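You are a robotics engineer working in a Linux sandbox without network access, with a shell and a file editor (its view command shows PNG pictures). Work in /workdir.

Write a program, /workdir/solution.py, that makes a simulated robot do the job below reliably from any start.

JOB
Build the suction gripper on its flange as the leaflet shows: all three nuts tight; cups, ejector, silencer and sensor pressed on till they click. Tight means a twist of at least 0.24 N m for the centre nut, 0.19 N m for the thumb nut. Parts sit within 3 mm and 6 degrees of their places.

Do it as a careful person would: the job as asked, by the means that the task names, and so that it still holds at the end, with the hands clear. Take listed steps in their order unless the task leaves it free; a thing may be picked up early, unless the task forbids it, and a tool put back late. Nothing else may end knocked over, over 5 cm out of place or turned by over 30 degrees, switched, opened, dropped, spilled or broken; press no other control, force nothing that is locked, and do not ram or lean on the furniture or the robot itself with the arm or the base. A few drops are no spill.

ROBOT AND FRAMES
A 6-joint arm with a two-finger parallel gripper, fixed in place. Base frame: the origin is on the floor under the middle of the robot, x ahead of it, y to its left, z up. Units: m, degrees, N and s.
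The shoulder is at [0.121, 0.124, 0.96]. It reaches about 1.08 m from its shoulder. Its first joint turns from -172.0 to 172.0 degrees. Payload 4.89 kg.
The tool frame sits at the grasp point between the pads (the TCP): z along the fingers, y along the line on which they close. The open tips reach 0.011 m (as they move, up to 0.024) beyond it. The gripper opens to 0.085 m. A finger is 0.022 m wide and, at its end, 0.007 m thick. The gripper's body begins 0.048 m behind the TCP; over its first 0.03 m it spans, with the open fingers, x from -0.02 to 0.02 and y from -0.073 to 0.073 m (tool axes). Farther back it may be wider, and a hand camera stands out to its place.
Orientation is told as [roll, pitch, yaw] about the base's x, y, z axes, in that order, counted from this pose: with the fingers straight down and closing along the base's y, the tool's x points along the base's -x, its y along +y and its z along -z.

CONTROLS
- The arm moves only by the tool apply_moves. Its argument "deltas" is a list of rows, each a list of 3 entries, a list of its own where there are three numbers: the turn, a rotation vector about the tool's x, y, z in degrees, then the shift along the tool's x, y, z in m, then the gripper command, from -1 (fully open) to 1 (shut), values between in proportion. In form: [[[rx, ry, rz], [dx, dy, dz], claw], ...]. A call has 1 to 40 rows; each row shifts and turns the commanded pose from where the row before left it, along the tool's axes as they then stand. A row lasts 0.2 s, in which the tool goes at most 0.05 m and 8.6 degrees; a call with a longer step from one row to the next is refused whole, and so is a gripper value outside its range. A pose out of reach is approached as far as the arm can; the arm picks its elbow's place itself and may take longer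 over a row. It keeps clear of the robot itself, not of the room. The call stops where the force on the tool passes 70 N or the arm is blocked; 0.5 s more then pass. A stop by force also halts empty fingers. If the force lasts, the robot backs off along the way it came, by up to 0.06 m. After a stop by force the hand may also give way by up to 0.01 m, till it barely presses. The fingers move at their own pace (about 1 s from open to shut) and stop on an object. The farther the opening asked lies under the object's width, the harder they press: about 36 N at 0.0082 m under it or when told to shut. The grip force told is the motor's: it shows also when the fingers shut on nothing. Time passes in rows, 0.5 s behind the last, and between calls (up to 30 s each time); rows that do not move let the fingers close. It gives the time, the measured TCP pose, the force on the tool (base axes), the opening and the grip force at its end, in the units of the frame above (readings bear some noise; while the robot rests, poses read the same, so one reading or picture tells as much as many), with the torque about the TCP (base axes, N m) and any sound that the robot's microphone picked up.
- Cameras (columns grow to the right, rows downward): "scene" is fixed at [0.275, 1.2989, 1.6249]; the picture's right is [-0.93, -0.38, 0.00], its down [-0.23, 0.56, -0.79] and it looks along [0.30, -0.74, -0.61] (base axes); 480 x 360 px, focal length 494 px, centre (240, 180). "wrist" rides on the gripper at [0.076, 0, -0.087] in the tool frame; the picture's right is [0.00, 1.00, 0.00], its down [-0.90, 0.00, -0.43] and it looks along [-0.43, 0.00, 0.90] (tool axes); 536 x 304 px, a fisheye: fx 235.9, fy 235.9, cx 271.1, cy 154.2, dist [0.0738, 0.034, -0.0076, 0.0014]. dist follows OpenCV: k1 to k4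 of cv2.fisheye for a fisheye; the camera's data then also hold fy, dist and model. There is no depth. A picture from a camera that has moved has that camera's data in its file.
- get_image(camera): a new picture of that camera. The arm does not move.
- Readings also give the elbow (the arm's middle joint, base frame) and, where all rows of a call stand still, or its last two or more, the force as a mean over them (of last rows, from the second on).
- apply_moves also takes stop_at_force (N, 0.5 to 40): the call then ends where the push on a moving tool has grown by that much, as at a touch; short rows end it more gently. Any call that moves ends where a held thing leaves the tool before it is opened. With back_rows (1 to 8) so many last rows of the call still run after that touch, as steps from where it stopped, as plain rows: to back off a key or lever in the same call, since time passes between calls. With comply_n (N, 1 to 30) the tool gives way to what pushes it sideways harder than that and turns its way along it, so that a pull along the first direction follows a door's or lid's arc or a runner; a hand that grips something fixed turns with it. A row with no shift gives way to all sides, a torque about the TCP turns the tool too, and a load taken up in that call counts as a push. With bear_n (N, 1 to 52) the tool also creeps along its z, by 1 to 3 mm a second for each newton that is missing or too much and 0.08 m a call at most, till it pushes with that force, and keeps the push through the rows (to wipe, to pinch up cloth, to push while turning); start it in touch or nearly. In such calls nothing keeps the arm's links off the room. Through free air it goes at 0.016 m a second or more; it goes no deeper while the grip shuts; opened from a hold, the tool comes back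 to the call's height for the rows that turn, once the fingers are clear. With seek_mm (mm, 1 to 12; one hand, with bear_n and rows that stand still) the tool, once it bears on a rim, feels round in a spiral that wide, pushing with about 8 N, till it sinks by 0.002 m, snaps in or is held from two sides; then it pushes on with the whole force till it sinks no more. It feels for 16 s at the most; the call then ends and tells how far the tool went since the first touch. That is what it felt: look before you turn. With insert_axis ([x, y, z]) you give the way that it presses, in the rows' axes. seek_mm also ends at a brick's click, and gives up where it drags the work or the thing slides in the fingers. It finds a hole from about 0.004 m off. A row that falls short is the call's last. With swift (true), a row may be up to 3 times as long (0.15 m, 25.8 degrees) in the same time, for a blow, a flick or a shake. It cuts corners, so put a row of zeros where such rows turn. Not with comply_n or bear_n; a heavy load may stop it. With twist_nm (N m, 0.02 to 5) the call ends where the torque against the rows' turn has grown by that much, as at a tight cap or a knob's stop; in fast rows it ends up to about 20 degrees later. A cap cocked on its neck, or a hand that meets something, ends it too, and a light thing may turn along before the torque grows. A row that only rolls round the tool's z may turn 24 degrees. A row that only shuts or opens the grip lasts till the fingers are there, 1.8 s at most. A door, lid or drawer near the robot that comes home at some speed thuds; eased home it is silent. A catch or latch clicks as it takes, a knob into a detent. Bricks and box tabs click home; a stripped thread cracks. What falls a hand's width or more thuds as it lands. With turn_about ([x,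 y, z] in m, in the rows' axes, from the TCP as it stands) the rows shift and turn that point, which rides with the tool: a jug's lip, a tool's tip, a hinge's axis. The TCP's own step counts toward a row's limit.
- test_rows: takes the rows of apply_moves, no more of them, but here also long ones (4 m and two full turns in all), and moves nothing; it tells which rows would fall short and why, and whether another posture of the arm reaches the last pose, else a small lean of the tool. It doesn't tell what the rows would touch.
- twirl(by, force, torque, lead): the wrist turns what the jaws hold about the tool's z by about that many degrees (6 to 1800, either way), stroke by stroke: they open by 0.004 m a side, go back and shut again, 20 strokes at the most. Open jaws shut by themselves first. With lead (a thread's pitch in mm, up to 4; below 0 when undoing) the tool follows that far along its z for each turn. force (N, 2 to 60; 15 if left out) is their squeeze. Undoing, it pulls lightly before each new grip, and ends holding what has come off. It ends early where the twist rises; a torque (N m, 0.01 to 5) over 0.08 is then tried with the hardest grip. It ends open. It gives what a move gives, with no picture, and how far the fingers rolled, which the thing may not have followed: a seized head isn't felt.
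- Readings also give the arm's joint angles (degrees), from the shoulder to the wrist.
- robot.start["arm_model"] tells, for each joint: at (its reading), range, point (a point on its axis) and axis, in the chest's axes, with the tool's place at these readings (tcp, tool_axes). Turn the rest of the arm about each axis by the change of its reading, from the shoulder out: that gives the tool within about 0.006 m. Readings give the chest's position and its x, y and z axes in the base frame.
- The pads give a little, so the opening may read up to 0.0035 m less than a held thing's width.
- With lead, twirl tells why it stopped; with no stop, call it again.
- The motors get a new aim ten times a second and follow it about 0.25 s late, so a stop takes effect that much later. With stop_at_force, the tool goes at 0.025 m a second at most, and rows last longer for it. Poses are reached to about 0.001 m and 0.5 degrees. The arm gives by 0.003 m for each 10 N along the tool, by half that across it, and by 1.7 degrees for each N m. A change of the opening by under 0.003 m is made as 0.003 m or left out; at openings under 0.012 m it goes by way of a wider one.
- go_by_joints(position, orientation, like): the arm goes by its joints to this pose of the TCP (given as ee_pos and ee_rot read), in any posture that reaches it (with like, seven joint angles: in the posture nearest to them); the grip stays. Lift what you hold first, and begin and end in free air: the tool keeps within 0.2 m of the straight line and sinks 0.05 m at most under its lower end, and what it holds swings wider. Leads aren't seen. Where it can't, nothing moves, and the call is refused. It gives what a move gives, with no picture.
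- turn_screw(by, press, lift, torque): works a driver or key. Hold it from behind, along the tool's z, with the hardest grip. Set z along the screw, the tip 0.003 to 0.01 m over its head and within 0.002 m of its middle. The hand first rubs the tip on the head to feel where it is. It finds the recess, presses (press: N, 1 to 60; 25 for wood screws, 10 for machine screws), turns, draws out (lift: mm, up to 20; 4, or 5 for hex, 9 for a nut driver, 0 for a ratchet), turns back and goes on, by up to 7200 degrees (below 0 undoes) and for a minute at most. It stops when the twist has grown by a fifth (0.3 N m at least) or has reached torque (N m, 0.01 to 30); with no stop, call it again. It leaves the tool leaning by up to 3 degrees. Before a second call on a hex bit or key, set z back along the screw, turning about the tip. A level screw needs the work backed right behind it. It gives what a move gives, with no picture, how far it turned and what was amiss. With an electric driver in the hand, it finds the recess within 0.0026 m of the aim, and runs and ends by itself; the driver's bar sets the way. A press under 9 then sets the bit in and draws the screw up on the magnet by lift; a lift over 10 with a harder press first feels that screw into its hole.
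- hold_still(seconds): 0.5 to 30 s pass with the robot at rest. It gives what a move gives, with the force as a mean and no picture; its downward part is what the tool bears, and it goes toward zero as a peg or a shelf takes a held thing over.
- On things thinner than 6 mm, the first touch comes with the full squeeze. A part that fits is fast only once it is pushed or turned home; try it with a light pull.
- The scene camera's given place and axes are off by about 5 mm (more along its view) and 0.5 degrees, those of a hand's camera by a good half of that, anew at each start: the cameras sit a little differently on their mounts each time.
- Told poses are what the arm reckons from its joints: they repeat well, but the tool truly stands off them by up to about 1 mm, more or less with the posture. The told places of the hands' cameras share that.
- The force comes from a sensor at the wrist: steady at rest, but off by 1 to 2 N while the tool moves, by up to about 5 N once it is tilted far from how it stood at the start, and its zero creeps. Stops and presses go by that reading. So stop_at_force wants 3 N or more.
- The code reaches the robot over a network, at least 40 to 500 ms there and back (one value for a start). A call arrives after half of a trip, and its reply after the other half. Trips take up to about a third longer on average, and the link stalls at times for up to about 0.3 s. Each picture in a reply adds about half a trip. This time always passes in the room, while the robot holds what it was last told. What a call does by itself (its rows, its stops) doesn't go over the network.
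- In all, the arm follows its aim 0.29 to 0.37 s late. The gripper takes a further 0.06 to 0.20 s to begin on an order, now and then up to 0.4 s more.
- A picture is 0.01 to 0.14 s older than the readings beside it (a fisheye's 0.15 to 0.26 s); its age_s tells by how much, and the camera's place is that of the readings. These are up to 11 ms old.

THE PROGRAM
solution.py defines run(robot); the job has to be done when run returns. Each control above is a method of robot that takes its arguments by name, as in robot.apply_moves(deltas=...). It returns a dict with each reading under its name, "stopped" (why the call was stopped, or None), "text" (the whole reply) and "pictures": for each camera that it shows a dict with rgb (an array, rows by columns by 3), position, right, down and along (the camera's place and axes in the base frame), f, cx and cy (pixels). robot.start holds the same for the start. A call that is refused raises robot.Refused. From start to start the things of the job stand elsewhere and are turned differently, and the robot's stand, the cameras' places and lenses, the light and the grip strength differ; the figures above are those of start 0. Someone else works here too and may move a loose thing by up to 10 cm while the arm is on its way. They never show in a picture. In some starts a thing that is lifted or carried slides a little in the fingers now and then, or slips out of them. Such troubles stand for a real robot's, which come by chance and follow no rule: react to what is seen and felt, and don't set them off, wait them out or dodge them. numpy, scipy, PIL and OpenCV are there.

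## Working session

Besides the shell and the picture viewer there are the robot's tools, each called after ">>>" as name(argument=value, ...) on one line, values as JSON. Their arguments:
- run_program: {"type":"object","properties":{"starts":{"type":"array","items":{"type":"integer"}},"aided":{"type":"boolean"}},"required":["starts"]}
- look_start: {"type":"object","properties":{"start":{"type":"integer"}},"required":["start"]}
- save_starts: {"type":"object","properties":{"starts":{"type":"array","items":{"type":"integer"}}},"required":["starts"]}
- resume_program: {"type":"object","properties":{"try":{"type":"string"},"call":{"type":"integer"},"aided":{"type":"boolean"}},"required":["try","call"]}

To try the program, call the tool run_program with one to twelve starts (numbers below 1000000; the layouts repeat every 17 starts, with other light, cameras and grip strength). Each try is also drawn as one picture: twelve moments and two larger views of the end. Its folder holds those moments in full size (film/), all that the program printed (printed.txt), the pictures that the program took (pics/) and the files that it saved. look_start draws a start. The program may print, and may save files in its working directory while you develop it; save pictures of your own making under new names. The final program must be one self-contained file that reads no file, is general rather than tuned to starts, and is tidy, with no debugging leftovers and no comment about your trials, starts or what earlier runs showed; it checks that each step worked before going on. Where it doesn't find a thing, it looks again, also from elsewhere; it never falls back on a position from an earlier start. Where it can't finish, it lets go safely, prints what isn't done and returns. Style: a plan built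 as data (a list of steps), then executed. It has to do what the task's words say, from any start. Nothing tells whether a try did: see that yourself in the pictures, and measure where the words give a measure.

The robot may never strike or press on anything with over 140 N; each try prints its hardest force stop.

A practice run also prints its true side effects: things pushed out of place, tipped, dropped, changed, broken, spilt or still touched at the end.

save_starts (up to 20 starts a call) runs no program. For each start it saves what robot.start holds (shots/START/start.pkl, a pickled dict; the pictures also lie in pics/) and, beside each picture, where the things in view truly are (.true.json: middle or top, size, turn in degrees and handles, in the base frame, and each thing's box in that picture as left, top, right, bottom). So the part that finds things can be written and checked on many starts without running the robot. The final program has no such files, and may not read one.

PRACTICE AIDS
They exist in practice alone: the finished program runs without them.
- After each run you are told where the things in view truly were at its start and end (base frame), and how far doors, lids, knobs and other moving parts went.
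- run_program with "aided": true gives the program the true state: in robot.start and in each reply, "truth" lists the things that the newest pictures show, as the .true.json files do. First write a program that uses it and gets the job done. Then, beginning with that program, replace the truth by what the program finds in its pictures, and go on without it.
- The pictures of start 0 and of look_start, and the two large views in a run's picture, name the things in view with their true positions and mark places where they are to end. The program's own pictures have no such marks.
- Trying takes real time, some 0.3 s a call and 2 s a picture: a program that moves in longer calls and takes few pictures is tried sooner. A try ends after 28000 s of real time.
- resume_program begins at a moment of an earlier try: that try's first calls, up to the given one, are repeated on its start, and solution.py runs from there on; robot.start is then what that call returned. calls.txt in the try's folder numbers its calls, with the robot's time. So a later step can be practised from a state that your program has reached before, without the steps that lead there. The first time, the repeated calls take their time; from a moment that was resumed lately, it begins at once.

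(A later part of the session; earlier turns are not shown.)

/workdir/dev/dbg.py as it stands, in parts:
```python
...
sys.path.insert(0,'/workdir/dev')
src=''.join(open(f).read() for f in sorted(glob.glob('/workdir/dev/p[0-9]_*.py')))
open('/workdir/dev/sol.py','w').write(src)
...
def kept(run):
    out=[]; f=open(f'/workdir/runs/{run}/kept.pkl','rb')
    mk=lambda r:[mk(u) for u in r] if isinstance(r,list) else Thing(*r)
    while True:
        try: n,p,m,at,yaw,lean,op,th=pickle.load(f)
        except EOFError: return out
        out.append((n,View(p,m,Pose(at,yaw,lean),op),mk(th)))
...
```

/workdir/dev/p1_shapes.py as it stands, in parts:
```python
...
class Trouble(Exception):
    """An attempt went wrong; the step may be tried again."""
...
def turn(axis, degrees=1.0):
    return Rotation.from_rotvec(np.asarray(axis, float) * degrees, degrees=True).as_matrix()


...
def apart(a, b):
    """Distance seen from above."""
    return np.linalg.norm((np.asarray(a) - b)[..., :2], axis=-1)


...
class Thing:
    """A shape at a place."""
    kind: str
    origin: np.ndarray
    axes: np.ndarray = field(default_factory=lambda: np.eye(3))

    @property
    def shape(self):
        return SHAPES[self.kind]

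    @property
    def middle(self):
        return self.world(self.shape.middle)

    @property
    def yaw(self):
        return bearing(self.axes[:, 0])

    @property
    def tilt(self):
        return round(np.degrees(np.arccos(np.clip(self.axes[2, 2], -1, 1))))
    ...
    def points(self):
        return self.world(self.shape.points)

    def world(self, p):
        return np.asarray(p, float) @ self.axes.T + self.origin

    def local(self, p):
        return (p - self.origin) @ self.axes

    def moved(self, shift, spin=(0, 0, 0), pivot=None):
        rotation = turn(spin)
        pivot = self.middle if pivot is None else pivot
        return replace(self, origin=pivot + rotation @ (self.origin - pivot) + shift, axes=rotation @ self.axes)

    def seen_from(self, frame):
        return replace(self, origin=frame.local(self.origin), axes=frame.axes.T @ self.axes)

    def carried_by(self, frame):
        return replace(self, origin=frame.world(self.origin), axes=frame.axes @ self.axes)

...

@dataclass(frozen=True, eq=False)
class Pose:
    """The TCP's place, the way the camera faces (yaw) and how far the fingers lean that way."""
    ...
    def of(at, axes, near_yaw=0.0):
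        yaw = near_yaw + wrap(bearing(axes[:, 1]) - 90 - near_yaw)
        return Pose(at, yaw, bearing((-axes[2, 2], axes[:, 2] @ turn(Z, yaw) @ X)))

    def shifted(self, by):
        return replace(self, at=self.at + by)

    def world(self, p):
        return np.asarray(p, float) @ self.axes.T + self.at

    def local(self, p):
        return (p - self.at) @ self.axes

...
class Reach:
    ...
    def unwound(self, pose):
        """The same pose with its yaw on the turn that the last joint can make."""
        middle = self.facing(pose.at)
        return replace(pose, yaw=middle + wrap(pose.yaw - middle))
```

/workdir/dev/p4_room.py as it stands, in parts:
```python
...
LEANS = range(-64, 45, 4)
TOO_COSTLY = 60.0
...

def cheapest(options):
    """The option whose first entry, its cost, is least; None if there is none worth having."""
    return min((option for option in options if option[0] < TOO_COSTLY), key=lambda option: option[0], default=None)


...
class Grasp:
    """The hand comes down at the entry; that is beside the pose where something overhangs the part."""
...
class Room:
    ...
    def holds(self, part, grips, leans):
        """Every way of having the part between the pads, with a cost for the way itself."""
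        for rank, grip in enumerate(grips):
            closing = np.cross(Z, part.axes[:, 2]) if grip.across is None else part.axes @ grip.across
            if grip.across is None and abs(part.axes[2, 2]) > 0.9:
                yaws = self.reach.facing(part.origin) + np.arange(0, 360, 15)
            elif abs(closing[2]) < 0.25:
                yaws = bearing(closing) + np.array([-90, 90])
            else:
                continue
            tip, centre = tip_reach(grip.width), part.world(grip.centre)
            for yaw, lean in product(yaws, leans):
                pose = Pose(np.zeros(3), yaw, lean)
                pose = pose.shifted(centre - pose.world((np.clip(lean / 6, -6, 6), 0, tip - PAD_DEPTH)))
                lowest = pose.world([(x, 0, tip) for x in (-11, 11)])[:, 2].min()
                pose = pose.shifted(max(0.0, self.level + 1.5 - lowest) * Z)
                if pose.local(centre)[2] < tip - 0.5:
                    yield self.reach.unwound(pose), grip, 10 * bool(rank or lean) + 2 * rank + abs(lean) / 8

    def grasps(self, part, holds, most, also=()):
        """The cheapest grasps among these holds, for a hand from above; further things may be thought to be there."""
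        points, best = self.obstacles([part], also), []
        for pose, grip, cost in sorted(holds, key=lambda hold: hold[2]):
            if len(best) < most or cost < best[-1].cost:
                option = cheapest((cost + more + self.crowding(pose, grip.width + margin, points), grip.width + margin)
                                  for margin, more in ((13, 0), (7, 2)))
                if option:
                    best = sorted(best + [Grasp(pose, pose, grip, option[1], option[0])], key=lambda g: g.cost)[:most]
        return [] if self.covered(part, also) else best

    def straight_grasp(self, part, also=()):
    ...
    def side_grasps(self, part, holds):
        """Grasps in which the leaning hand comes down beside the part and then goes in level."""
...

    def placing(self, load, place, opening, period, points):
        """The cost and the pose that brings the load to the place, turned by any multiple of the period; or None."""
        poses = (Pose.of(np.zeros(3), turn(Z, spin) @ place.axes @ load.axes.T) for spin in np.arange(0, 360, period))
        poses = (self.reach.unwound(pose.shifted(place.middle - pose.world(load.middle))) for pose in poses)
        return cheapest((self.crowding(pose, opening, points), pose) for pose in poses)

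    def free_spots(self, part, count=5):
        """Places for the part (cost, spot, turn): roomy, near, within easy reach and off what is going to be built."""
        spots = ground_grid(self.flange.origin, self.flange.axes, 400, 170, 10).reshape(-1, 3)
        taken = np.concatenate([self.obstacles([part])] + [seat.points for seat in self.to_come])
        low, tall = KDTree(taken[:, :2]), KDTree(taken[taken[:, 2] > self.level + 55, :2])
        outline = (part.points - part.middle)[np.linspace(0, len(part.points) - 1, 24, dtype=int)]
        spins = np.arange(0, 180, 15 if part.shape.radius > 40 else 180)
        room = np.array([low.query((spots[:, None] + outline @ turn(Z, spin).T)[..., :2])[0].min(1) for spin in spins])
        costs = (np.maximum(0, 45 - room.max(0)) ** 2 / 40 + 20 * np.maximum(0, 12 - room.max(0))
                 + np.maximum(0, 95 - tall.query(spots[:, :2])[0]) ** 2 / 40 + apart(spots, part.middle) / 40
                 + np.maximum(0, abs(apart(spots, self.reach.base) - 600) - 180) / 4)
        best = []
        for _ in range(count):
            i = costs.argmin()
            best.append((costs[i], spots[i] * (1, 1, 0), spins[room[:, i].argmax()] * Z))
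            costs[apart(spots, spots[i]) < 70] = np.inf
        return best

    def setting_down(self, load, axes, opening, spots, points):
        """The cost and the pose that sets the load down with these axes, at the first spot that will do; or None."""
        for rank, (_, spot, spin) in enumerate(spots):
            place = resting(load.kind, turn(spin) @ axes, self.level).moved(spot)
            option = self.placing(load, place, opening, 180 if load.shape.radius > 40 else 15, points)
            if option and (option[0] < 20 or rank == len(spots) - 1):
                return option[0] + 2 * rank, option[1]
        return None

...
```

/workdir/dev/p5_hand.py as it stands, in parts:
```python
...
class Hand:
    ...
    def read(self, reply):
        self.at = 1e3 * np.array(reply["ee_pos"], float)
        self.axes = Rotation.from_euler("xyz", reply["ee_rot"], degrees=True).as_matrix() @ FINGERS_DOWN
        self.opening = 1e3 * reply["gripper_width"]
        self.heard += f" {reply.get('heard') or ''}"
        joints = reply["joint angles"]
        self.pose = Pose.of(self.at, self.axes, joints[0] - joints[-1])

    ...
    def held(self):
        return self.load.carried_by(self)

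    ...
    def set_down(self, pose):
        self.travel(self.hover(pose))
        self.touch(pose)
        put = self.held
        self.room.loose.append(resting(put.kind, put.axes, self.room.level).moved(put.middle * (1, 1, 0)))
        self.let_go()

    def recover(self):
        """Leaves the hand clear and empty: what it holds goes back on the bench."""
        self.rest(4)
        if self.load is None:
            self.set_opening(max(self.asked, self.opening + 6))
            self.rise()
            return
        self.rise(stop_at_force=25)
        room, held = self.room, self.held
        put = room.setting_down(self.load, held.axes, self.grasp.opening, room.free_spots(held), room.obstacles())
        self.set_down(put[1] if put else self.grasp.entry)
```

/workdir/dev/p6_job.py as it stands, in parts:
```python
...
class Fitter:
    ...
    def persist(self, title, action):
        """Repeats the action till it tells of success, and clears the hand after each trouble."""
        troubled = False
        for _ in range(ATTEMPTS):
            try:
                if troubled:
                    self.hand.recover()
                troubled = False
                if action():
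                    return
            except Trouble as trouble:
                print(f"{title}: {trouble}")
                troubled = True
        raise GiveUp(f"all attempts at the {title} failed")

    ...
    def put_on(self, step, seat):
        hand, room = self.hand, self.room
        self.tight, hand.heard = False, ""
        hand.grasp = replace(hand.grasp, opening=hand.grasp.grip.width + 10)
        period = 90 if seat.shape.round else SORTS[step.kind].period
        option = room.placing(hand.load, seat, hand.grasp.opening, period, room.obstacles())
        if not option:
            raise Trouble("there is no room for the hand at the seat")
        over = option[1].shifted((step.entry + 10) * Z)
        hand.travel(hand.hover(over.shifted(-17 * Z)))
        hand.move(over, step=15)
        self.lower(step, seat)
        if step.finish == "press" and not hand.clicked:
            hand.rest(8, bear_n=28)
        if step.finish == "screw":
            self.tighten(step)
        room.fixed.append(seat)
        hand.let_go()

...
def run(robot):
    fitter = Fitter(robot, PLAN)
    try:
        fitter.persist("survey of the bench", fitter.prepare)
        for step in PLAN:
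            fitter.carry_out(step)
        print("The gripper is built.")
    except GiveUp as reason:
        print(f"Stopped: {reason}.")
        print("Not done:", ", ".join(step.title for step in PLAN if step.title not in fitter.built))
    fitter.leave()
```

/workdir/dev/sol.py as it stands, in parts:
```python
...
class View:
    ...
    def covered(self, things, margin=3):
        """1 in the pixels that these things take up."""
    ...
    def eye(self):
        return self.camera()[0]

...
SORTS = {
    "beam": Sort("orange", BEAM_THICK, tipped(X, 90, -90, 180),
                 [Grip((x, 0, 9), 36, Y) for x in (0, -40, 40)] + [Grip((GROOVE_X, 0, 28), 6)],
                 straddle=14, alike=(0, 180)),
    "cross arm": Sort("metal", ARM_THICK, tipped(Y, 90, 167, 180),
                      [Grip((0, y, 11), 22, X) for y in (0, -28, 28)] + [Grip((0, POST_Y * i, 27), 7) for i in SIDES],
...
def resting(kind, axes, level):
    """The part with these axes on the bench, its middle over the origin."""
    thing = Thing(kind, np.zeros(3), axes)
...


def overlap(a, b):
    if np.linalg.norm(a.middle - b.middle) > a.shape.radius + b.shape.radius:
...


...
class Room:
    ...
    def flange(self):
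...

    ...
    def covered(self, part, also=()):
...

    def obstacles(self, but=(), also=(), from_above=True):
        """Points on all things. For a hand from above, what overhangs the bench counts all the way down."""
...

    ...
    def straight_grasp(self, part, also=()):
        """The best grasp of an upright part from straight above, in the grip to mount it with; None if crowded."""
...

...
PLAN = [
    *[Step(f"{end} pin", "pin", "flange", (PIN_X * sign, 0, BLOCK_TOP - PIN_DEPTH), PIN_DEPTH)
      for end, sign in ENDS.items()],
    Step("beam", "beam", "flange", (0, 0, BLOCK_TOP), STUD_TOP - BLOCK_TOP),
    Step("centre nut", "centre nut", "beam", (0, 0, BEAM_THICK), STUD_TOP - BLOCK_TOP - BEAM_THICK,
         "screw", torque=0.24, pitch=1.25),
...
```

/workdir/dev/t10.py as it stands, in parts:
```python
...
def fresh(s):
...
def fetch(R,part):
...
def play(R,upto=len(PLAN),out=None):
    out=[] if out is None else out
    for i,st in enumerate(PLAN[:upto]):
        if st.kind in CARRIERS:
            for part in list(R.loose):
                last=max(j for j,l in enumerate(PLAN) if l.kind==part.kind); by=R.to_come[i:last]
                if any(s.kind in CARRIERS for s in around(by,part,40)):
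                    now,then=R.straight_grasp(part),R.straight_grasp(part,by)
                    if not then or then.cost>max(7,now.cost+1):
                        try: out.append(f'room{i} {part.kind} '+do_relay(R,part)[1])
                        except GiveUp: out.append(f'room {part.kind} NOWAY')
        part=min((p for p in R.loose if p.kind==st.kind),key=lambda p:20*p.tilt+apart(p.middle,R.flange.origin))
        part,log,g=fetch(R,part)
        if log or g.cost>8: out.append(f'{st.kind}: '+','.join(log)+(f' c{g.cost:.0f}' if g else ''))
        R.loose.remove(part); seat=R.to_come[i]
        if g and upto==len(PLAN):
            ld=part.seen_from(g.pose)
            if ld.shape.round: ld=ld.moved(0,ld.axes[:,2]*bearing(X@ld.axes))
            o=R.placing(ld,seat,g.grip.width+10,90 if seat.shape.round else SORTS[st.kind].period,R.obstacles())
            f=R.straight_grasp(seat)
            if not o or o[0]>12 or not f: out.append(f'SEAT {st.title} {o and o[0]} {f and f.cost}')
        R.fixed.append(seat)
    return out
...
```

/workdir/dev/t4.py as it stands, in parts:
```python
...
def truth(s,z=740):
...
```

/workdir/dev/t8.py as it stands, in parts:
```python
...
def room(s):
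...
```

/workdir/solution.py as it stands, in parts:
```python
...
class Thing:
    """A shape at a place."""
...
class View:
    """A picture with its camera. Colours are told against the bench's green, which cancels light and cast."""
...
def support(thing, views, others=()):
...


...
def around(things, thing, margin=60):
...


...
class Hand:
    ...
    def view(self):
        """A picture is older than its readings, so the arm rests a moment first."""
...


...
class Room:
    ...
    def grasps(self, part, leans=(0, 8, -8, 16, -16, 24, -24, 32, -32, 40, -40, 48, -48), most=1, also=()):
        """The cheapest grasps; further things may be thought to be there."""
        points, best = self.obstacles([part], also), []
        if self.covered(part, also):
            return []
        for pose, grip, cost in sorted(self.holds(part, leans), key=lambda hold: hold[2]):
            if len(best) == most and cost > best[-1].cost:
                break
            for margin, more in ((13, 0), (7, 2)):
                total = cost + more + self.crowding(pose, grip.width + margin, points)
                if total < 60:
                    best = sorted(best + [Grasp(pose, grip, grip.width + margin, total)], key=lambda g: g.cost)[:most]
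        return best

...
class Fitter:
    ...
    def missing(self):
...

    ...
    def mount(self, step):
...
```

```bash
cd /workdir/dev; sed -i 's/^        part=min((p for p in R.loose if p.kind==st.kind),key=\(.*\))$/        part=min((p for p in R.loose if p.kind==st.kind),key=\1,default=None)\n        if part is None: R.fixed.append(R.to_come[i]); continue/' t10.py
cat > t11.py <<'E'
from t10 import *
rng=np.random.default_rng(int(sys.argv[1])); res=Counter()
for trial in range(int(sys.argv[2])):
    s=int(rng.choice([1,2,3,7,8,11,14,16])); R=fresh(s); i=int(rng.integers(len(PLAN))); st=PLAN[i]
    for j in range(i):
        p=min((p for p in R.loose if p.kind==PLAN[j].kind),key=lambda p:apart(p.middle,R.flange.origin)); R.loose.remove(p); R.fixed.append(R.to_come[j])
    R.loose=[p for p in R.loose if not R.covered(p)]
    old=[p for p in R.loose if p.kind==st.kind]
    if not old: continue
    old=old[0]; R.loose.remove(old); rests=[np.eye(3)]+SORTS[st.kind].fallen
    if st.kind=='beam': rests=rests[:1]
    for _ in range(200):
        f=rng.uniform(0,1); at=old.middle*(1-f)+R.to_come[i].middle*f+rng.normal(0,40,3)
        part=resting(st.kind,turn(Z,rng.uniform(0,360))@rests[rng.integers(len(rests))],R.level).moved(at*(1,1,0))
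        if cdist(part.points[::3],R.obstacles(from_above=False)).min()>3 and not any(overlap(part,o) for o in R.things): break
    R.loose.append(part); t0=time.time(); cov=R.covered(part); loc=R.flange.local(part.middle)
    _,log,g=fetch(R,part); res[bool(g)]+=1
    if not g or len(log)>1+(part.tilt>120) or cov: print(s,st.kind,np.round(loc[:2]),'tilt',part.tilt,'cov',cov,round(time.time()-t0),log,flush=True)
print(res)
E
(python t10.py 9 10 11 12 13 14 15 16 > ../tmp/o1.txt 2>&1 &) ; timeout 550 python t11.py 0 120; cat ../tmp/o1.txt
```

```text
8 silencer [169. -90.] tilt 180 cov False 7 ['L-52>38 c17 t180>90', 'L0>-0 c1 t90>90', 'L-52>38 c17 t90>0']
14 thumb nut [122. -37.] tilt 180 cov True 22 ['L-40>-40 c32 SIDE t180>180', 'L-48>42 c19 t180>90', 'L-48>42 c20 t90>0']
8 thumb nut [-227.   33.] tilt 180 cov False 5 ['L32>-58 c14 t180>90', 'L0>-0 c1 t90>90', 'L40>-50 c17 t90>0']
7 silencer [ 73. 106.] tilt 97 cov False 4 ['L-24>-24 c13 t97>97', 'L0>0 c0 t97>97', 'L0>0 c0 t97>97', 'L0>0 c0 t97>97', 'L0>0 c0 t97>97', 'LOOP']
1 sleeve [-103.  -66.] tilt 90 cov True 3 ['L-40>-40 c20 SIDE t90>90', 'L32>-58 c16 t90>0']
1 cup [ 93. -53.] tilt 78 cov True 2 ['NOWAY']
7 cup [-102.   48.] tilt 78 cov True 2 ['L-40>-40 c20 SIDE t78>78', 'L-40>38 c15 t78>0']
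16 thumb nut [-155.  -80.] tilt 180 cov False 6 ['L-52>38 c17 t180>90', 'L0>-0 c1 t90>90', 'L-56>34 c17 t90>0']
1 sleeve [-127.  -27.] tilt 0 cov True 11 ['L-48>-48 c17 SIDE t0>0']
3 cup [307. 237.] tilt 78 cov False 1 ['L0>-0 c0 t78>78', 'L-36>42 c15 t78>0']
8 cup [-97.  10.] tilt 180 cov True 16 ['NOWAY']
2 thumb nut [-119.  -19.] tilt 0 cov True 12 ['L-48>-48 c33 SIDE t0>0']
3 thumb nut [-137.  -89.] tilt 90 cov False 2 ['L0>0 c26 t90>90', 'L36>-54 c17 t90>0']
1 silencer [164. -66.] tilt 97 cov False 2 ['L20>20 c13 t97>97', 'L-56>41 c18 t97>0']
16 ejector [100. -64.] tilt 180 cov True 2 ['NOWAY']
7 ejector [ 154. -123.] tilt 90 cov False 2 ['L0>0 c2 t90>90', 'L-56>34 c17 t90>0']
7 thumb nut [-108.  -15.] tilt 90 cov True 3 ['L-64>-64 c31 SIDE t90>90', 'L-56>34 c17 t90>0']
7 sleeve [-79.  86.] tilt 90 cov False 5 ['L-16>-16 c35 t90>90', 'L0>-0 c2 t90>90', 'L0>-0 c0 t90>90', 'L0>-0 c0 t90>90', 'L0>-0 c0 t90>90', 'LOOP']
14 cup [ 88. -25.] tilt 0 cov True 13 ['NOWAY']
14 pin [151.  68.] tilt 90 cov False 1 ['L0>0 c60 t90>90', 'L40>-50 c17 t90>0']
8 sensor [ 28. 189.] tilt 90 cov False 3 ['L0>-0 c0 t90>90', 'L0>-0 c0 t90>90', 'L0>-0 c0 t90>90', 'L0>-0 c0 t90>90', 'L0>-0 c0 t90>90', 'LOOP']
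2 thumb nut [-102.   22.] tilt 180 cov True 14 ['NOWAY']
1 cup [161.  33.] tilt 180 cov False 7 ['L32>-58 c15 t180>90', 'L0>0 c1 t90>90', 'L-48>42 c18 t90>0']
3 pin [ 83. -30.] tilt 90 cov False 1 ['L0>0 c47 t90>90', 'L-48>42 c16 t90>0']
11 ejector [124. -19.] tilt 0 cov True 2 ['L-64>-64 c26 SIDE t0>0']
8 ejector [122.  22.] tilt 0 cov True 2 ['NOWAY']
8 pin [-100.  -38.] tilt 90 cov False 1 ['L0>0 c55 t90>90', 'L-48>42 c17 t90>0']
14 cup [155. -12.] tilt 78 cov False 3 ['L-40>-40 c18 t78>77', 'L32>-45 c14 t77>0']
16 silencer [112.  -2.] tilt 180 cov True 22 ['L-64>-64 c31 SIDE t180>180', 'L-52>38 c17 t180>90', 'L-48>42 c19 t90>0']
8 cup [236. 197.] tilt 180 cov False 6 ['L-52>38 c17 t180>90', 'L0>0 c0 t90>90', 'L0>-0 c0 t90>90', 'L0>-0 c0 t90>90', 'L0>-0 c0 t90>90', 'LOOP']
7 cross arm [-150.    7.] tilt 0 cov True 6 ['L-24>-24 c19 SIDE t0>0']
7 sleeve [-117.  -17.] tilt 0 cov True 13 ['L-56>-56 c21 SIDE t0>0']
16 silencer [191. -79.] tilt 180 cov False 6 ['L-52>38 c17 t180>90', 'L0>-0 c1 t90>90', 'L-52>38 c17 t90>0']
11 centre nut [152. -27.] tilt 90 cov False 2 ['L-28>-28 c16 t90>90', 'L40>-50 c15 t90>0']
1 cup [-119.   20.] tilt 180 cov True 16 ['L-56>-56 c49 SIDE t180>180', 'L32>-58 c14 t180>90', 'L36>-54 c58 t90>0']
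11 pin [176.  76.] tilt 90 cov False 1 ['NOWAY']
Counter({True: 106, False: 11})
9 10 room2 cup L0>0 c0 t0>0
10 16 room2 cross arm L0>0 c0 t0>0; room2 ejector L0>0 c2 t0>0; room2 cup L0>0 c0 t0>0; room2 sensor L0>0 c0 t0>0; room2 sleeve L0>0 c0 t0>0; sleeve: L16>16 c12 t0>0 c0
11 14 room2 cup L0>0 c0 t0>0; room2 sleeve L0>0 c0 t0>0; room2 sleeve L0>0 c0 t0>0; thumb nut: L12>12 c12 t0>0 c0
12 12 room2 ejector L0>0 c14 t0>0; room2 thumb nut L0>0 c0 t0>0; room2 sleeve L0>0 c0 t0>0; sleeve: L24>24 c13 t0>0 c0; silencer: NOWAY
13 14 room2 ejector L0>0 c1 t0>0; room2 cup L0>0 c0 t0>0; room2 sleeve L0>0 c1 t0>0; room2 sleeve L0>0 c0 t0>0; centre nut: L20>20 c12 t0>0 c0
14 14 room2 cup L0>0 c0 t0>0; room2 silencer L0>0 c0 t0>0; room2 sleeve L0>0 c0 t0>0; cross arm: L4>4 c11 t0>0 c1
15 16 room2 ejector L0>0 c1 t0>0; room2 thumb nut L0>0 c1 t0>0; room2 sleeve L0>0 c0 t0>0; cross arm: L12>12 c20 t0>0 c0; sensor: L24>24 c14 t0>0 c0
16 16 room2 sensor L0>0 c0 t0>0; room2 thumb nut L0>0 c2 t0>0; room2 sleeve L-16>-16 c15 t0>0; cross arm: L16>16 c12 t0>0 c0
```

```bash
cd /workdir/dev; python - <<'E'
from t10 import *
R=fresh(12)
for p in R.loose: print(p.kind,np.round(R.flange.local(p.origin)[:2]),p.tilt,end='; ')
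p=[p for p in R.loose if p.kind=='silencer'][0]
print()
g=R.straight_grasp(p); print(g and g.cost, apart(p.origin,R.reach.base))
pts=R.obstacles([p]); print(np.sort(apart(pts,p.middle))[:5], np.sort(apart(R.clutter,p.middle))[:3])
T=truth(12); print([ (t) for t in T if 'sil' in str(t)][:1])
E
```

```text
beam [ 30. 168.] 0; cross arm [-191.   15.] 0; cross arm [-334.  -26.] 0; centre nut [-281. -143.] 0; ejector [ 87. -71.] 0; cup [ -91. -126.] 0; cup [179.  61.] 0; cup [189. -20.] 0; cup [134. 222.] 0; sensor [317. 186.] 0; thumb nut [-160. -109.] 0; thumb nut [-105.   76.] 0; sleeve [-254.  261.] 0; sleeve [-253.  118.] 0; sleeve [-153.  163.] 0; sleeve [108.   6.] 0; pin [121.  90.] 0; pin [224. 214.] 0; silencer [271. 346.] 97; 
None 920.7748789442273
[45.55794169 45.72992635 45.9437802  46.45353889 46.8736688 ] [159.93339727 159.93339727 159.93339727]
[]
```

```bash
cd /workdir/dev; python - <<'E'
s=open('p4_room.py').read()
a=s.index('    def placing(self'); b=s.index('    def free_spots(')
s=s[:a]+'''    def placings(self, load, place, opening, period, points):
        """Costs and poses, cheapest first, that bring the load to the place, turned by any multiple of the period."""
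        poses = (Pose.of(np.zeros(3), turn(Z, spin) @ place.axes @ load.axes.T) for spin in np.arange(0, 360, period))
        poses = (self.reach.unwound(pose.shifted(place.middle - pose.world(load.middle))) for pose in poses)
        return by_cost((self.crowding(pose, opening, points), pose) for pose in poses)

'''+s[b:]
a=s.index('    def setting_down(')
s=s[:a]+'''    def swings(self, part, tilt):
        """Holds from which a turn about the pads brings the part to that tilt, each with the part as it then is."""
        for pose, grip, cost in self.holds(part, SORTS[part.kind].grips, LEANS):
            for swing in {tilt - part.tilt, part.tilt - tilt}:
                swung = part.moved(0, swing * pose.axes[:, 1])
                if LEANS[0] <= pose.lean - swing <= LEANS[-1] and abs(swung.tilt - tilt) < 3:
                    yield pose, grip, cost, swung

    def can_be_raised(self, part, points):
        return part.upright or any(self.crowding(pose, grip.width + 13, points) < 8
                                   for pose, grip, *_ in self.swings(part, part.next_tilt))

    def setting_down(self, load, axes, opening, spots, points):
        """Costs and poses that set the load down with these axes, where it can be taken again to good effect."""
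        for cost, spot, spin in spots:
            place = resting(load.kind, turn(spin) @ axes, self.level).moved(spot)
            for crowding, pose in self.placings(load, place, opening, 180 if load.shape.radius > 70 else 15, points):
                if self.can_be_raised(load.carried_by(pose), points):
                    yield cost - spots[0][0] + crowding, pose
                    break

    def relaying(self, part):
        """A grasp, and the pose to set the part down at: at a free spot and, if that can be done, nearer to upright."""
        spots, points = self.free_spots(part), self.obstacles([part])
        for tilt in dict.fromkeys((part.next_tilt, part.tilt)):
            swung = {pose: (grip, cost, thing) for pose, grip, cost, thing in self.swings(part, tilt)}
            holds = [(pose, grip, cost) for pose, (grip, cost, _) in swung.items()]
            for grasp in self.grasps(part, holds, 8) or self.side_grasps(part, holds):
                load, axes = part.seen_from(grasp.pose), swung[grasp.pose][2].axes
                for _, pose in by_cost(self.setting_down(load, axes, grasp.opening, spots, points)):
                    return grasp, pose
        raise Trouble(f"there is no way to take the {part.kind}")
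'''
a=s.index('def cheapest('); b=s.index('@dataclass(frozen=True, eq=False)\nclass Grasp')
s=s[:a]+'''def by_cost(options):
    """The options that are worth having, cheapest first; each begins with its cost."""
    return sorted((option for option in options if option[0] < TOO_COSTLY), key=lambda option: option[0])


'''+s[b:]
s=s.replace('''                option = cheapest((cost + more + self.crowding(pose, grip.width + margin, points), grip.width + margin)
                                  for margin, more in ((13, 0), (7, 2)))
                if option:
                    best = sorted(best + [Grasp(pose, pose, grip, option[1], option[0])], key=lambda g: g.cost)[:most]
        return [] if self.covered(part, also) else best
''','''                options = by_cost((cost + more + self.crowding(pose, opening, points), opening)
                                  for opening, more in ((grip.width + 13, 0), (grip.width + 7, 2)))
                best += [Grasp(pose, pose, grip, opening, total) for total, opening in options[:1]]
                best = sorted(best, key=lambda grasp: grasp.cost)[:most]
        return best
''').replace('''        points, best = self.obstacles([part], also), []
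''','''        if self.covered(part, also):
            return []
        points, best = self.obstacles([part], also), []
''').replace("15 if part.shape.radius > 40 else 180","15 if part.shape.radius > 40 else 180").replace("180 if load.shape.radius > 70 else 15","180 if load.shape.radius > 40 else 15")
open('p4_room.py','w').write(s)
def sub(fn,*pairs):
    s=open(fn).read()
    for a,b in pairs:
        assert a in s,(fn,a)
        s=s.replace(a,b)
    open(fn,'w').write(s)
sub('p1_shapes.py',('''    @property
    def upright(self):''','''    @property
    def next_tilt(self):
        """What one turn of the hand can bring the tilt down to."""
        return 90 if self.tilt > 120 else 0

    @property
    def upright(self):'''))
sub('p5_hand.py',('''        put = room.setting_down(self.load, held.axes, self.grasp.opening, room.free_spots(held), room.obstacles())
        self.set_down(put[1] if put else self.grasp.entry)
''','''        puts = by_cost(room.setting_down(self.load, held.axes, self.grasp.opening, room.free_spots(held),
                                         room.obstacles()))
        self.set_down(puts[0][1] if puts else self.grasp.entry)
'''))
sub('p6_job.py',('''        option = room.placing(hand.load, seat, hand.grasp.opening, period, room.obstacles())
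        if not option:
            raise Trouble("there is no room for the hand at the seat")
        over = option[1].shifted((step.entry + 10) * Z)
''','''        options = room.placings(hand.load, seat, hand.grasp.opening, period, room.obstacles())
        if not options:
            raise Trouble("there is no room for the hand at the seat")
        over = options[0][1].shifted((step.entry + 10) * Z)
'''))
sub('t10.py',('except GiveUp','except Trouble'),('o=R.placing(ld,seat,g.grip.width+10,90 if seat.shape.round else SORTS[st.kind].period,R.obstacles())','o=R.placings(ld,seat,g.grip.width+10,90 if seat.shape.round else SORTS[st.kind].period,R.obstacles()); o=o and o[0]'))
E
sed -i 's/or cov: print/: print/' t11.py
(python t10.py 0 4 6 8 15 16 > ../tmp/o1.txt 2>&1 &) ; sleep 2; timeout 570 python t11.py 0 120; cat ../tmp/o1.txt
```

```text
8 silencer [169. -90.] tilt 180 cov False 29 ['L0>0 c3 t180>180', 'L0>-0 c0 t180>180', 'L0>0 c0 t180>180', 'L0>0 c0 t180>180', 'L0>0 c0 t180>180', 'LOOP']
7 silencer [ 73. 106.] tilt 97 cov False 3 ['L-24>-24 c13 t97>97', 'L36>-61 c17 t97>0']
1 sleeve [-103.  -66.] tilt 90 cov True 2 ['L-40>-40 c20 SIDE t90>90', 'L28>-62 c14 t90>0']
1 cup [ 93. -53.] tilt 78 cov True 1 ['NOWAY']
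3 cup [307. 237.] tilt 78 cov False 1 ['L0>-0 c0 t78>78', 'L-36>42 c15 t78>0']
8 cup [-97.  10.] tilt 180 cov True 3 ['NOWAY']
3 thumb nut [-137.  -89.] tilt 90 cov False 2 ['L0>0 c26 t90>90', 'L28>-62 c14 t90>0']
1 silencer [164. -66.] tilt 97 cov False 2 ['L20>20 c13 t97>97', 'L-56>41 c18 t97>0']
16 ejector [100. -64.] tilt 180 cov True 1 ['NOWAY']
7 ejector [ 154. -123.] tilt 90 cov False 2 ['L0>0 c2 t90>90', 'L-48>42 c16 t90>0']
1 sensor [260. 234.] tilt 180 cov False 9 ['L0>0 c0 t180>180', 'L32>-58 c14 t180>90', 'L28>-62 c14 t90>0']
7 sleeve [-79.  86.] tilt 90 cov False 3 ['L-16>-16 c35 t90>90', 'L28>-62 c21 t90>0']
14 cup [ 88. -25.] tilt 0 cov True 1 ['NOWAY']
14 pin [151.  68.] tilt 90 cov False 1 ['L0>0 c60 t90>90', 'L32>-58 c14 t90>0']
8 sensor [ 28. 189.] tilt 90 cov False 2 ['L0>-0 c0 t90>90', 'L28>-62 c15 t90>0']
2 thumb nut [-102.   22.] tilt 180 cov True 4 ['NOWAY']
3 pin [ 83. -30.] tilt 90 cov False 1 ['L0>0 c47 t90>90', 'L-48>42 c16 t90>0']
8 ejector [122.  22.] tilt 0 cov True 1 ['NOWAY']
8 pin [-100.  -38.] tilt 90 cov False 1 ['L0>0 c55 t90>90', 'L-48>42 c17 t90>0']
14 cup [155. -12.] tilt 78 cov False 3 ['L-40>-40 c18 t78>77', 'L16>-61 c12 t77>0']
16 silencer [191. -79.] tilt 180 cov False 27 ['L0>-0 c1 t180>180', 'L0>0 c0 t180>180', 'L0>0 c0 t180>180', 'L0>0 c0 t180>180', 'L0>0 c0 t180>180', 'LOOP']
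11 centre nut [152. -27.] tilt 90 cov False 2 ['L-28>-28 c16 t90>90', 'L28>-62 c14 t90>0']
11 pin [176.  76.] tilt 90 cov False 1 ['NOWAY']
Counter({True: 108, False: 9})
0 12 room2 cross arm L0>0 c1 t0>0; room2 cup L0>0 c0 t0>0; cross arm: L32>32 c14 t0>0 c0; thumb nut: L4>4 c10 t0>0 c0; sleeve: L36>36 c16 t0>0 c0; sensor: L28>-62 c14 t90>0 c0
4 13 room2 ejector L0>0 c1 t0>0; room2 cup L0>0 c0 t0>0; room2 thumb nut L0>0 c1 t0>0; cross arm: L36>36 c21 t0>0 c1
6 13 room2 cross arm L0>0 c1 t0>0; room2 thumb nut L0>0 c0 t0>0; room2 sleeve L0>0 c0 t0>0; cross arm: L4>4 c11 t0>0 c0; sleeve: L36>36 c14 t0>0 c0
8 12 room2 cross arm L0>0 c0 t0>0; room2 cup L0>0 c0 t0>0; room2 sleeve L0>0 c0 t0>0; beam: L0>0 c13 t0>0 c4
15 14 room2 ejector L0>0 c1 t0>0; room2 thumb nut L0>0 c1 t0>0; room2 sleeve L0>0 c0 t0>0; cross arm: L12>12 c20 t0>0 c0; sensor: L24>24 c14 t0>0 c0
16 15 room2 sensor L0>0 c0 t0>0; room2 thumb nut L0>0 c2 t0>0; room2 sleeve L-16>-16 c15 t0>0; cross arm: L16>16 c12 t0>0 c0
```

```bash
cd /workdir/dev; sed -i 's/grip.width + 13, points) < 8/grip.width + 13, points) < 15/; s/self.level + 1.5 - lowest/self.level + 1.0 - lowest/' p4_room.py
cat > p9_dev.py <<'E'


import pickle as _pickle, functools as _ft, traceback as _tb
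_now = [0.0]
def _fmt(x):
    if isinstance(x, np.ndarray): return np.array2string(np.round(x, 1), separator=",").replace(" ", "")
    if isinstance(x, float): return f"{x:.2f}"
    if isinstance(x, Thing): return f"<{x.kind} {_fmt(x.origin)} t{x.tilt}>"
    if isinstance(x, Step): return x.title
    if isinstance(x, Pose): return f"<P {_fmt(x.at)} y{x.yaw:.0f} L{x.lean:.0f}>"
    if isinstance(x, Grasp): return f"<G L{x.pose.lean:.0f} c{x.cost:.0f}{' SIDE' * (x.entry is not x.pose)}>"
    return str(x)
def note(*a):
    with open("log.txt", "a") as o: o.write(f"{_now[0]:.0f} " + " ".join(map(_fmt, a)) + "\n")
def _wrap(cls, name, before=None, after=None):
    f = getattr(cls, name)
    @_ft.wraps(f)
    def g(self, *a, **k):
        if before: before(self, *a, **k)
        r = f(self, *a, **k)
        if after: after(self, r, *a, **k)
        return r
    setattr(cls, name, g)
def _read(self, r, reply):
    _now[0] = reply["time_s"]; self.reply = reply
    if reply.get("heard"): note("    heard", reply["heard"])
    s = reply.get("stopped")
    if s and not any(k in s for k in ("it sank and bears", "push on", "rose to the torque")): note("    stopped", s[:150])
def _called(self, r, control, free=False, **k):
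    if control == "twirl" or "bear_n" in k:
        note("   ", control if control == "twirl" else "seek" if "seek_mm" in k else f"bear{k['bear_n']}", self.at - self._was, "w", self.opening, "F", np.array(self.reply["ft_force"]), self.reply.get("fingers rolled", ""), (r or "")[:30])
def _keep(self, view, *a, **k):
    raw = lambda t: [raw(u) for u in t] if isinstance(t, list) else (t.kind, t.origin.copy(), t.axes.copy())
    with open("kept.pkl", "ab") as o:
        _pickle.dump((_now[0], view.picture, view.mount.copy(), view.tool.at, view.tool.yaw, view.tool.lean, view.opening, raw([self.room.loose, self.room.fixed]), self.room.clutter, self.room.level), o)
    self._view = view
_wrap(Hand, "read", after=_read)
_wrap(Hand, "call", before=lambda s, *a, **k: setattr(s, "_was", s.at), after=_called)
_wrap(Hand, "look", after=_keep)
_wrap(Hand, "grip", after=lambda s, r, p, g: note("  grip", p.kind, g, "w", s.opening, "off", s.local(g.pose.at)))
_wrap(Hand, "set_down", before=lambda s, p: note("  set_down", s.load.kind, p))
_wrap(Hand, "recover", before=lambda s: note("  RECOVER", s.load))
_wrap(Room, "lose", before=lambda s, p: note("  LOSE", p))
_wrap(Scout, "get_bearings", after=lambda s, r: note("flange", s.room.flange, s.hand.mount, {k: s.missing(k) for k in SORTS if s.missing(k)}))
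_wrap(Scout, "confirm", before=lambda s, p: setattr(s, "_o", p.origin.copy()), after=lambda s, r, p: note("  confirm", p.kind, r, *((r.origin - s._o, support(r, [s.hand._view], around(s.room.things, r))) if r else ())))
_wrap(Scout, "look_round", before=lambda s, p: note("  LOOK ROUND", p))
_wrap(Scout, "look_under", before=lambda s: note("  LOOK UNDER"))
_wrap(Scout, "survey", before=lambda s, *a: note("  survey", *a))
_wrap(Scout, "measure", before=lambda s, p: setattr(s, "_o", (p.origin.copy(), p.yaw)), after=lambda s, r, p: note("  measure", p.kind, p.origin - s._o[0], p.yaw - s._o[1]))
_wrap(Fitter, "carry_out", before=lambda s, st: note("STEP", st))
_wrap(Fitter, "lower", after=lambda s, r, st, seat: note("  lowered", s.hand.held.origin - seat.origin, "w", s.hand.opening))
_wrap(Fitter, "feel", after=lambda s, r, st, seat, **k: note("  feel", st.kind, r, k or ""))
_wrap(Fitter, "take_off", before=lambda s, st, p: note("  TAKE OFF", p))
_print = print
def print(*a):
    note("PRINT", *a); _print(*a)
E
cat > mk.sh <<'E'
cd /workdir/dev
if [ "$1" = final ]; then cat p[0-8]_*.py > ../solution.py; else cat p[0-9]_*.py $1 > ../solution.py; fi
python -c "import ast;ast.parse(open('/workdir/solution.py').read())"
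E
python - <<'E'
s=open('dbg.py').read()
s=s.replace("glob.glob('/workdir/dev/p[0-9]_*.py')","glob.glob('/workdir/dev/p[0-8]_*.py')")
s+='''
def looks(run):
    out=[]; f=open(f'/workdir/runs/{run}/kept.pkl','rb')
    mk=lambda r:[mk(u) for u in r] if isinstance(r,list) else Thing(*r)
    while True:
        try: t,p,m,at,yaw,lean,op,th,cl,lv=pickle.load(f)
        except EOFError: return out
        out.append((t,View(p,m,Pose(at,yaw,lean),op),*mk(th),cl,lv))
'''
open('dbg.py','w').write(s)
E
cat > names.py <<'E'
import ast,builtins,sys,symtable
src=open('/workdir/solution.py').read(); top=symtable.symtable(src,'s','exec')
defined={s.get_name() for s in top.get_symbols() if s.is_assigned() or s.is_imported() or s.is_namespace()}
used=set()
def walk(t):
    for s in t.get_symbols():
        if s.is_referenced() and (s.is_global() or t is top): used.add(s.get_name())
    for c in t.get_children(): walk(c)
walk(top)
print('undefined',used-defined-set(dir(builtins))); print('unused',defined-used)
tree=ast.parse(src); attrs={n.attr for n in ast.walk(tree) if isinstance(n,ast.Attribute)}
meths={n.name for c in ast.walk(tree) if isinstance(c,ast.ClassDef) for n in c.body if isinstance(n,ast.FunctionDef)}
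print('unused methods',meths-attrs); print('long',[i+1 for i,l in enumerate(src.splitlines()) if len(l)>120])
E
sh mk.sh final; python names.py; sh mk.sh
```

```text
undefined set()
unused {'_', 'BEAM_STUD_TOP', 'PIN_DEPTH', 'PIN_X', 'SLEEVE_HEIGHT', 'POST_Y', 'GROOVE_FLOOR', 'run', 'POST_TOP'}
unused methods {'__init__'}
long []
```

>>> run_program(starts=[25,32])

```text
start 25: the program ran to its end; ended at 1579 s after 547 calls; force stops 0; side effects: none; picture: runs/010_start25/film.png
truly, at the start (base frame, m): dowel pin middle [0.429, 0.108, 0.754], turned 164.0 degrees; dowel pin middle [0.684, 0.246, 0.754], turned -31.0 degrees; gripper beam middle [0.729, 0.222, 0.757], turned -90.0 degrees; cross arm middle [0.622, 0.511, 0.762], turned 91.0 degrees; spacer sleeve middle [0.488, 0.31, 0.752], turned 10.0 degrees; spacer sleeve middle [0.56, 0.321, 0.752], turned -54.0 degrees; cross arm middle [0.639, 0.39, 0.762], turned 76.0 degrees; spacer sleeve middle [0.649, 0.462, 0.752], turned -95.0 degrees; spacer sleeve middle [0.82, 0.502, 0.752], turned -113.0 degrees; centre nut middle [0.66, 0.092, 0.751], turned 34.0 degrees; thumb nut middle [0.514, 0.471, 0.748], turned 154.0 degrees; suction cup middle [0.582, 0.074, 0.753], turned -90.0 degrees; suction cup middle [0.518, 0.125, 0.753], turned 115.0 degrees; thumb nut middle [0.539, 0.569, 0.748], turned -162.0 degrees; suction cup middle [0.784, 0.0, 0.753], turned 94.0 degrees; suction cup middle [0.485, 0.253, 0.753], turned 148.0 degrees
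truly, at the end (base frame, m): dowel pin middle [0.586, 0.257, 0.784], turned 52.0 degrees; gripper beam middle [0.586, 0.235, 0.801], turned 90.0 degrees; cross arm middle [0.585, 0.13, 0.817], turned 90.0 degrees; spacer sleeve middle [0.637, 0.339, 0.819], turned -177.0 degrees; spacer sleeve middle [0.537, 0.339, 0.819], turned -114.0 degrees; cross arm middle [0.587, 0.339, 0.817], turned 90.0 degrees; spacer sleeve middle [0.635, 0.129, 0.819], turned -121.0 degrees; spacer sleeve middle [0.535, 0.131, 0.819], turned -138.0 degrees; centre nut middle [0.585, 0.235, 0.811], turned 9.0 degrees; thumb nut middle [0.587, 0.34, 0.815], turned 81.0 degrees; suction cup middle [0.635, 0.13, 0.844], turned -10.0 degrees; suction cup middle [0.537, 0.339, 0.844], turned 122.0 degrees; thumb nut middle [0.585, 0.13, 0.815], turned 100.0 degrees; suction cup middle [0.535, 0.131, 0.844], turned 104.0 degrees; suction cup middle [0.637, 0.339, 0.844], turned 132.0 degrees; vacuum ejector middle [0.441, -0.03, 0.757], turned 9.0 degrees
far left sleeve: there is no clear way
Stopped: no sensor was found.
Not done: sensor, ejector, silencer

start 32: the program ran to its end; ended at 1319 s after 460 calls; force stops 0; side effects: none; picture: runs/010_start32/film.png
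truly, at the start (base frame, m): dowel pin middle [0.559, 0.036, 0.754], turned -115.0 degrees; dowel pin middle [0.548, -0.095, 0.754], turned 37.0 degrees; gripper beam middle [0.73, 0.278, 0.757], turned 93.0 degrees; cross arm middle [0.637, 0.578, 0.762], turned 156.0 degrees; spacer sleeve middle [0.524, 0.529, 0.752], turned -114.0 degrees; spacer sleeve middle [0.555, 0.482, 0.752], turned -21.0 degrees; cross arm middle [0.848, 0.609, 0.762], turned 122.0 degrees; spacer sleeve middle [0.603, 0.67, 0.752], turned 125.0 degrees; spacer sleeve middle [0.632, 0.37, 0.752], turned -127.0 degrees; centre nut middle [0.486, 0.409, 0.751], turned 120.0 degrees; thumb nut middle [0.685, 0.472, 0.748], turned 71.0 degrees; suction cup middle [0.477, 0.227, 0.753], turned -50.0 degrees; suction cup middle [0.902, -0.008, 0.753], turned -94.0 degrees; thumb nut middle [0.557, 0.372, 0.748], turned -66.0 degrees; suction cup middle [0.468, 0.077, 0.753], turned 88.0 degrees; suction cup middle [0.54, 0.106, 0.753], turned -33.0 degrees
truly, at the end (base frame, m): gripper beam middle [0.633, 0.285, 0.801], turned -90.0 degrees; cross arm middle [0.633, 0.389, 0.817], turned 90.0 degrees; spacer sleeve middle [0.683, 0.181, 0.819], turned -152.0 degrees; spacer sleeve middle [0.682, 0.389, 0.819], turned -55.0 degrees; cross arm middle [0.633, 0.18, 0.817], turned 90.0 degrees; spacer sleeve middle [0.584, 0.18, 0.819], turned 82.0 degrees; spacer sleeve middle [0.583, 0.389, 0.819], turned -179.0 degrees; centre nut middle [0.634, 0.286, 0.811], turned 67.0 degrees; thumb nut middle [0.634, 0.18, 0.815], turned -10.0 degrees; suction cup middle [0.683, 0.389, 0.844], turned -61.0 degrees; suction cup middle [0.583, 0.18, 0.844], turned -84.0 degrees; thumb nut middle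 [0.633, 0.39, 0.815], turned -51.0 degrees; suction cup middle [0.683, 0.181, 0.844], turned 97.0 degrees; suction cup middle [0.583, 0.389, 0.844], turned -75.0 degrees; vacuum ejector middle [0.634, 0.225, 0.817], turned 90.0 degrees; silencer middle [0.634, 0.225, 0.84], turned -26.0 degrees
The gripper is built.
```

```bash
cd /workdir; grep -E "feel" runs/010_start*/log.txt | awk '{printf "%s:%s ", $3, $NF}'; echo; grep -n -B8 -A12 "PRINT far" runs/010_start25/log.txt | cut -c1-150; tail -22 runs/010_start25/log.txt | cut -c1-150;  head -8 runs/010_start25/log.txt; tail -32 runs/010_start32/log.txt | cut -c1-150
```

```text
pin:-0.10 pin:0.00 beam:0.13 centre:-0.10 cross:0.11 cross:0.11 thumb:-0.10 thumb:-0.10 sleeve:None sleeve:-0.20 sleeve:-0.10 sleeve:-0.10 sleeve:-0.40 cup:0.40 cup:0.40 cup:0.30 cup:0.60 sensor:None sensor:None pin:-0.10 pin:-0.20 beam:0.23 centre:0.10 cross:0.21 cross:0.01 thumb:0.00 thumb:0.00 sleeve:-0.00 sleeve:-0.20 sleeve:-0.30 sleeve:-0.10 cup:0.60 cup:0.40 cup:0.50 cup:0.50 sensor:-0.10 ejector:0.10 silencer:0.40 
93-921     twirl [-0.5,-0.6,-1.4] w 35.20 F [0.6,0.2,-0.5] 900.00 
94-958     twirl [0.4,0.2,-0.5] w 35.20 F [1.2,-0.2,-0.9] 265.00 the twist at the wrist rose to
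95-965     stopped stopped in row 6: the force on the tool changed by as much as was asked; the commanded pose now lies on the row's line, as far alon
96-966   feel thumb nut -0.10 
97-971   measure cross arm [0.9,0.,0.] 0.09
98-971 STEP far left sleeve
99-983   confirm sleeve <sleeve [488.4,309.1,740.] t0> [-0.5,-0.3,0.] 0.33
100-990   grip sleeve <G L0 c4> w 16.00 off [-0.7,0.2,0.2]
101:992 PRINT far left sleeve: there is no clear way
102-992   RECOVER <sleeve [-0.4,-0.,34.4] t180>
103-994   set_down sleeve <P [435.,294.,774.4] y21 L0>
104-1006     stopped stopped in row 6: the force on the tool changed by as much as was asked; the commanded pose now lies on the row's line, as far al
105-1018   feel sleeve None 
106-1023   confirm sleeve <sleeve [436.5,293.8,740.] t0> [0.5,-0.8,0.] 0.54
107-1030   grip sleeve <G L0 c0> w 16.00 off [0.1,0.8,0.1]
108-1038     stopped stopped in row 8: the force on the tool changed by as much as was asked; the commanded pose now lies on the row's line, as far al
109-1042     seek [-0.4,0.5,-32.1] w 16.00 F [0.3,0.1,0.8]  stopped in row 3: it sank and 
110-1042   lowered [-0.5,1.2,-0.3] w 16.00
111-1051     stopped stopped in row 6: the force on the tool changed by as much as was asked; the commanded pose now lies on the row's line, as far al
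112-1052   feel sleeve -0.20 
113-1052 STEP near left sleeve
1374   LOOK ROUND [586.9,293.7,740.]
1385   confirm sensor <sensor [582.1,396.7,747.8] t90> [-0.5,-0.1,0.] 0.48
1396   grip sensor <G L28 c14> w 15.60 off [0.2,-0.2,0.1]
1397   set_down sensor <P [585.4,452.6,779.9] y-4 L-62>
1406     stopped stopped in row 6: the force on the tool changed by as much as was asked; the commanded pose now lies on the row's line, as far along 
1413   confirm sensor <sensor [566.3,454.2,740.] t0> [0.4,-0.7,0.] 0.21
1420   grip sensor <G L0 c0> w 15.60 off [0.,-0.3,-0.5]
1428     stopped stopped in row 3: the force on the tool changed by as much as was asked; the commanded pose now lies on the row's line, as far along 
1445     seek [2.1,4.8,-1.8] w 15.60 F [-1.8,0.4,6.8]  
1452     seek [2.5,3.4,-11.7] w 15.60 F [0.3,-0.4,0.4]  stopped in row 3: it sank and 
1469     seek [-4.3,-2.7,-3.6] w 15.60 F [-3.4,-1.6,8.6]  
1469   lowered [2.5,6.,5.9] w 15.60
1472     bear28 [0.5,0.2,-4.6] w 15.60 F [-8.6,-2.8,26.4]  
1482   feel sensor None 
1482   LOSE <sensor [586.9,293.6,788.] t0>
1482   LOOK ROUND [586.9,293.7,740.]
1487   survey
1523   LOOK UNDER
1543   survey 100
1573 PRINT Stopped: no sensor was found.
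1573 PRINT Not done: sensor, ejector, silencer
1573   RECOVER None
26     stopped stopped in row 9: the force on the tool changed by as much as was asked; the commanded pose now lies on the row's line, as far along as the tool got
28   survey
63 flange <flange [585.6,234.1,740.] t0> [1.5,-1.3,-6.4,0.2,0.,-0.1] {}
63 STEP left pin
74   confirm pin <pin [684.7,245.4,739.6] t0> [0.2,0.2,0.] 0.20
81   grip pin <G L0 c0> w 8.10 off [-0.2,-0.4,-0.6]
88     stopped stopped in row 7: the force on the tool changed by as much as was asked; the commanded pose now lies on the row's line, as far along as the tool got
95     seek [-1.1,2.1,-14.3] w 8.10 F [1.4,-0.2,1.4]  stopped in row 3: it sank and 
1199   set_down sensor <P [681.3,-3.4,794.1] y-18 L24>
1206     stopped stopped in row 5: the force on the tool changed by as much as was asked; the commanded pose now lies on the row's line, as far along 
1211   confirm sensor <sensor [684.8,-4.4,739.9] t0> [-0.4,0.1,0.] 0.51
1217   grip sensor <G L0 c0> w 16.00 off [0.,0.3,1.]
1225     stopped stopped in row 7: the force on the tool changed by as much as was asked; the commanded pose now lies on the row's line, as far along 
1230     heard snap
1230     seek [-2.3,1.4,-12.] w 16.00 F [1.4,2.5,0.8]  stopped in row 3: it sank and 
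1230   lowered [-2.2,0.6,-0.2] w 16.00
1237     stopped stopped in row 5: the force on the tool changed by as much as was asked; the commanded pose now lies on the row's line, as far along 
1238   feel sensor -0.10 
1238 STEP ejector
1243   confirm ejector <ejector [655.7,65.8,740.] t0> [0.2,-0.1,0.] 0.80
1250   grip ejector <G L0 c0> w 28.00 off [0.9,-0.4,-0.9]
1259     stopped stopped in row 7: the force on the tool changed by as much as was asked; the commanded pose now lies on the row's line, as far along 
1263     seek [-0.5,0.3,-8.6] w 28.00 F [1.2,1.9,1.9]  stopped in row 3: it sank and 
1263   lowered [-1.4,0.8,1.4] w 28.00
1265     heard snap
1265     bear28 [-0.1,0.4,-1.4] w 28.00 F [-4.9,1.1,28.]  
1273     stopped stopped in row 5: the force on the tool changed by as much as was asked; the commanded pose now lies on the row's line, as far along 
1274   feel ejector 0.10 
1274 STEP silencer
1282   confirm silencer <silencer [824.4,70.,739.9] t0> [-0.1,-0.4,0.] 0.74
1289   grip silencer <G L0 c1> w 17.60 off [-1.1,0.1,-1.1]
1298     stopped stopped in row 7: the force on the tool changed by as much as was asked; the commanded pose now lies on the row's line, as far along 
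1304     seek [-1.1,0.7,-5.3] w 17.60 F [1.8,1.9,2.6]  stopped in row 3: it sank and 
1304   lowered [-1.4,0.6,1.4] w 17.60
1306     heard snap
1306     bear28 [-0.1,0.3,-1.] w 17.60 F [-4.8,1.7,28.2]  
1313     stopped stopped in row 6: the force on the tool changed by as much as was asked; the commanded pose now lies on the row's line, as far along 
1314   feel silencer 0.40 
1314 PRINT The gripper is built.
1314   RECOVER None
```

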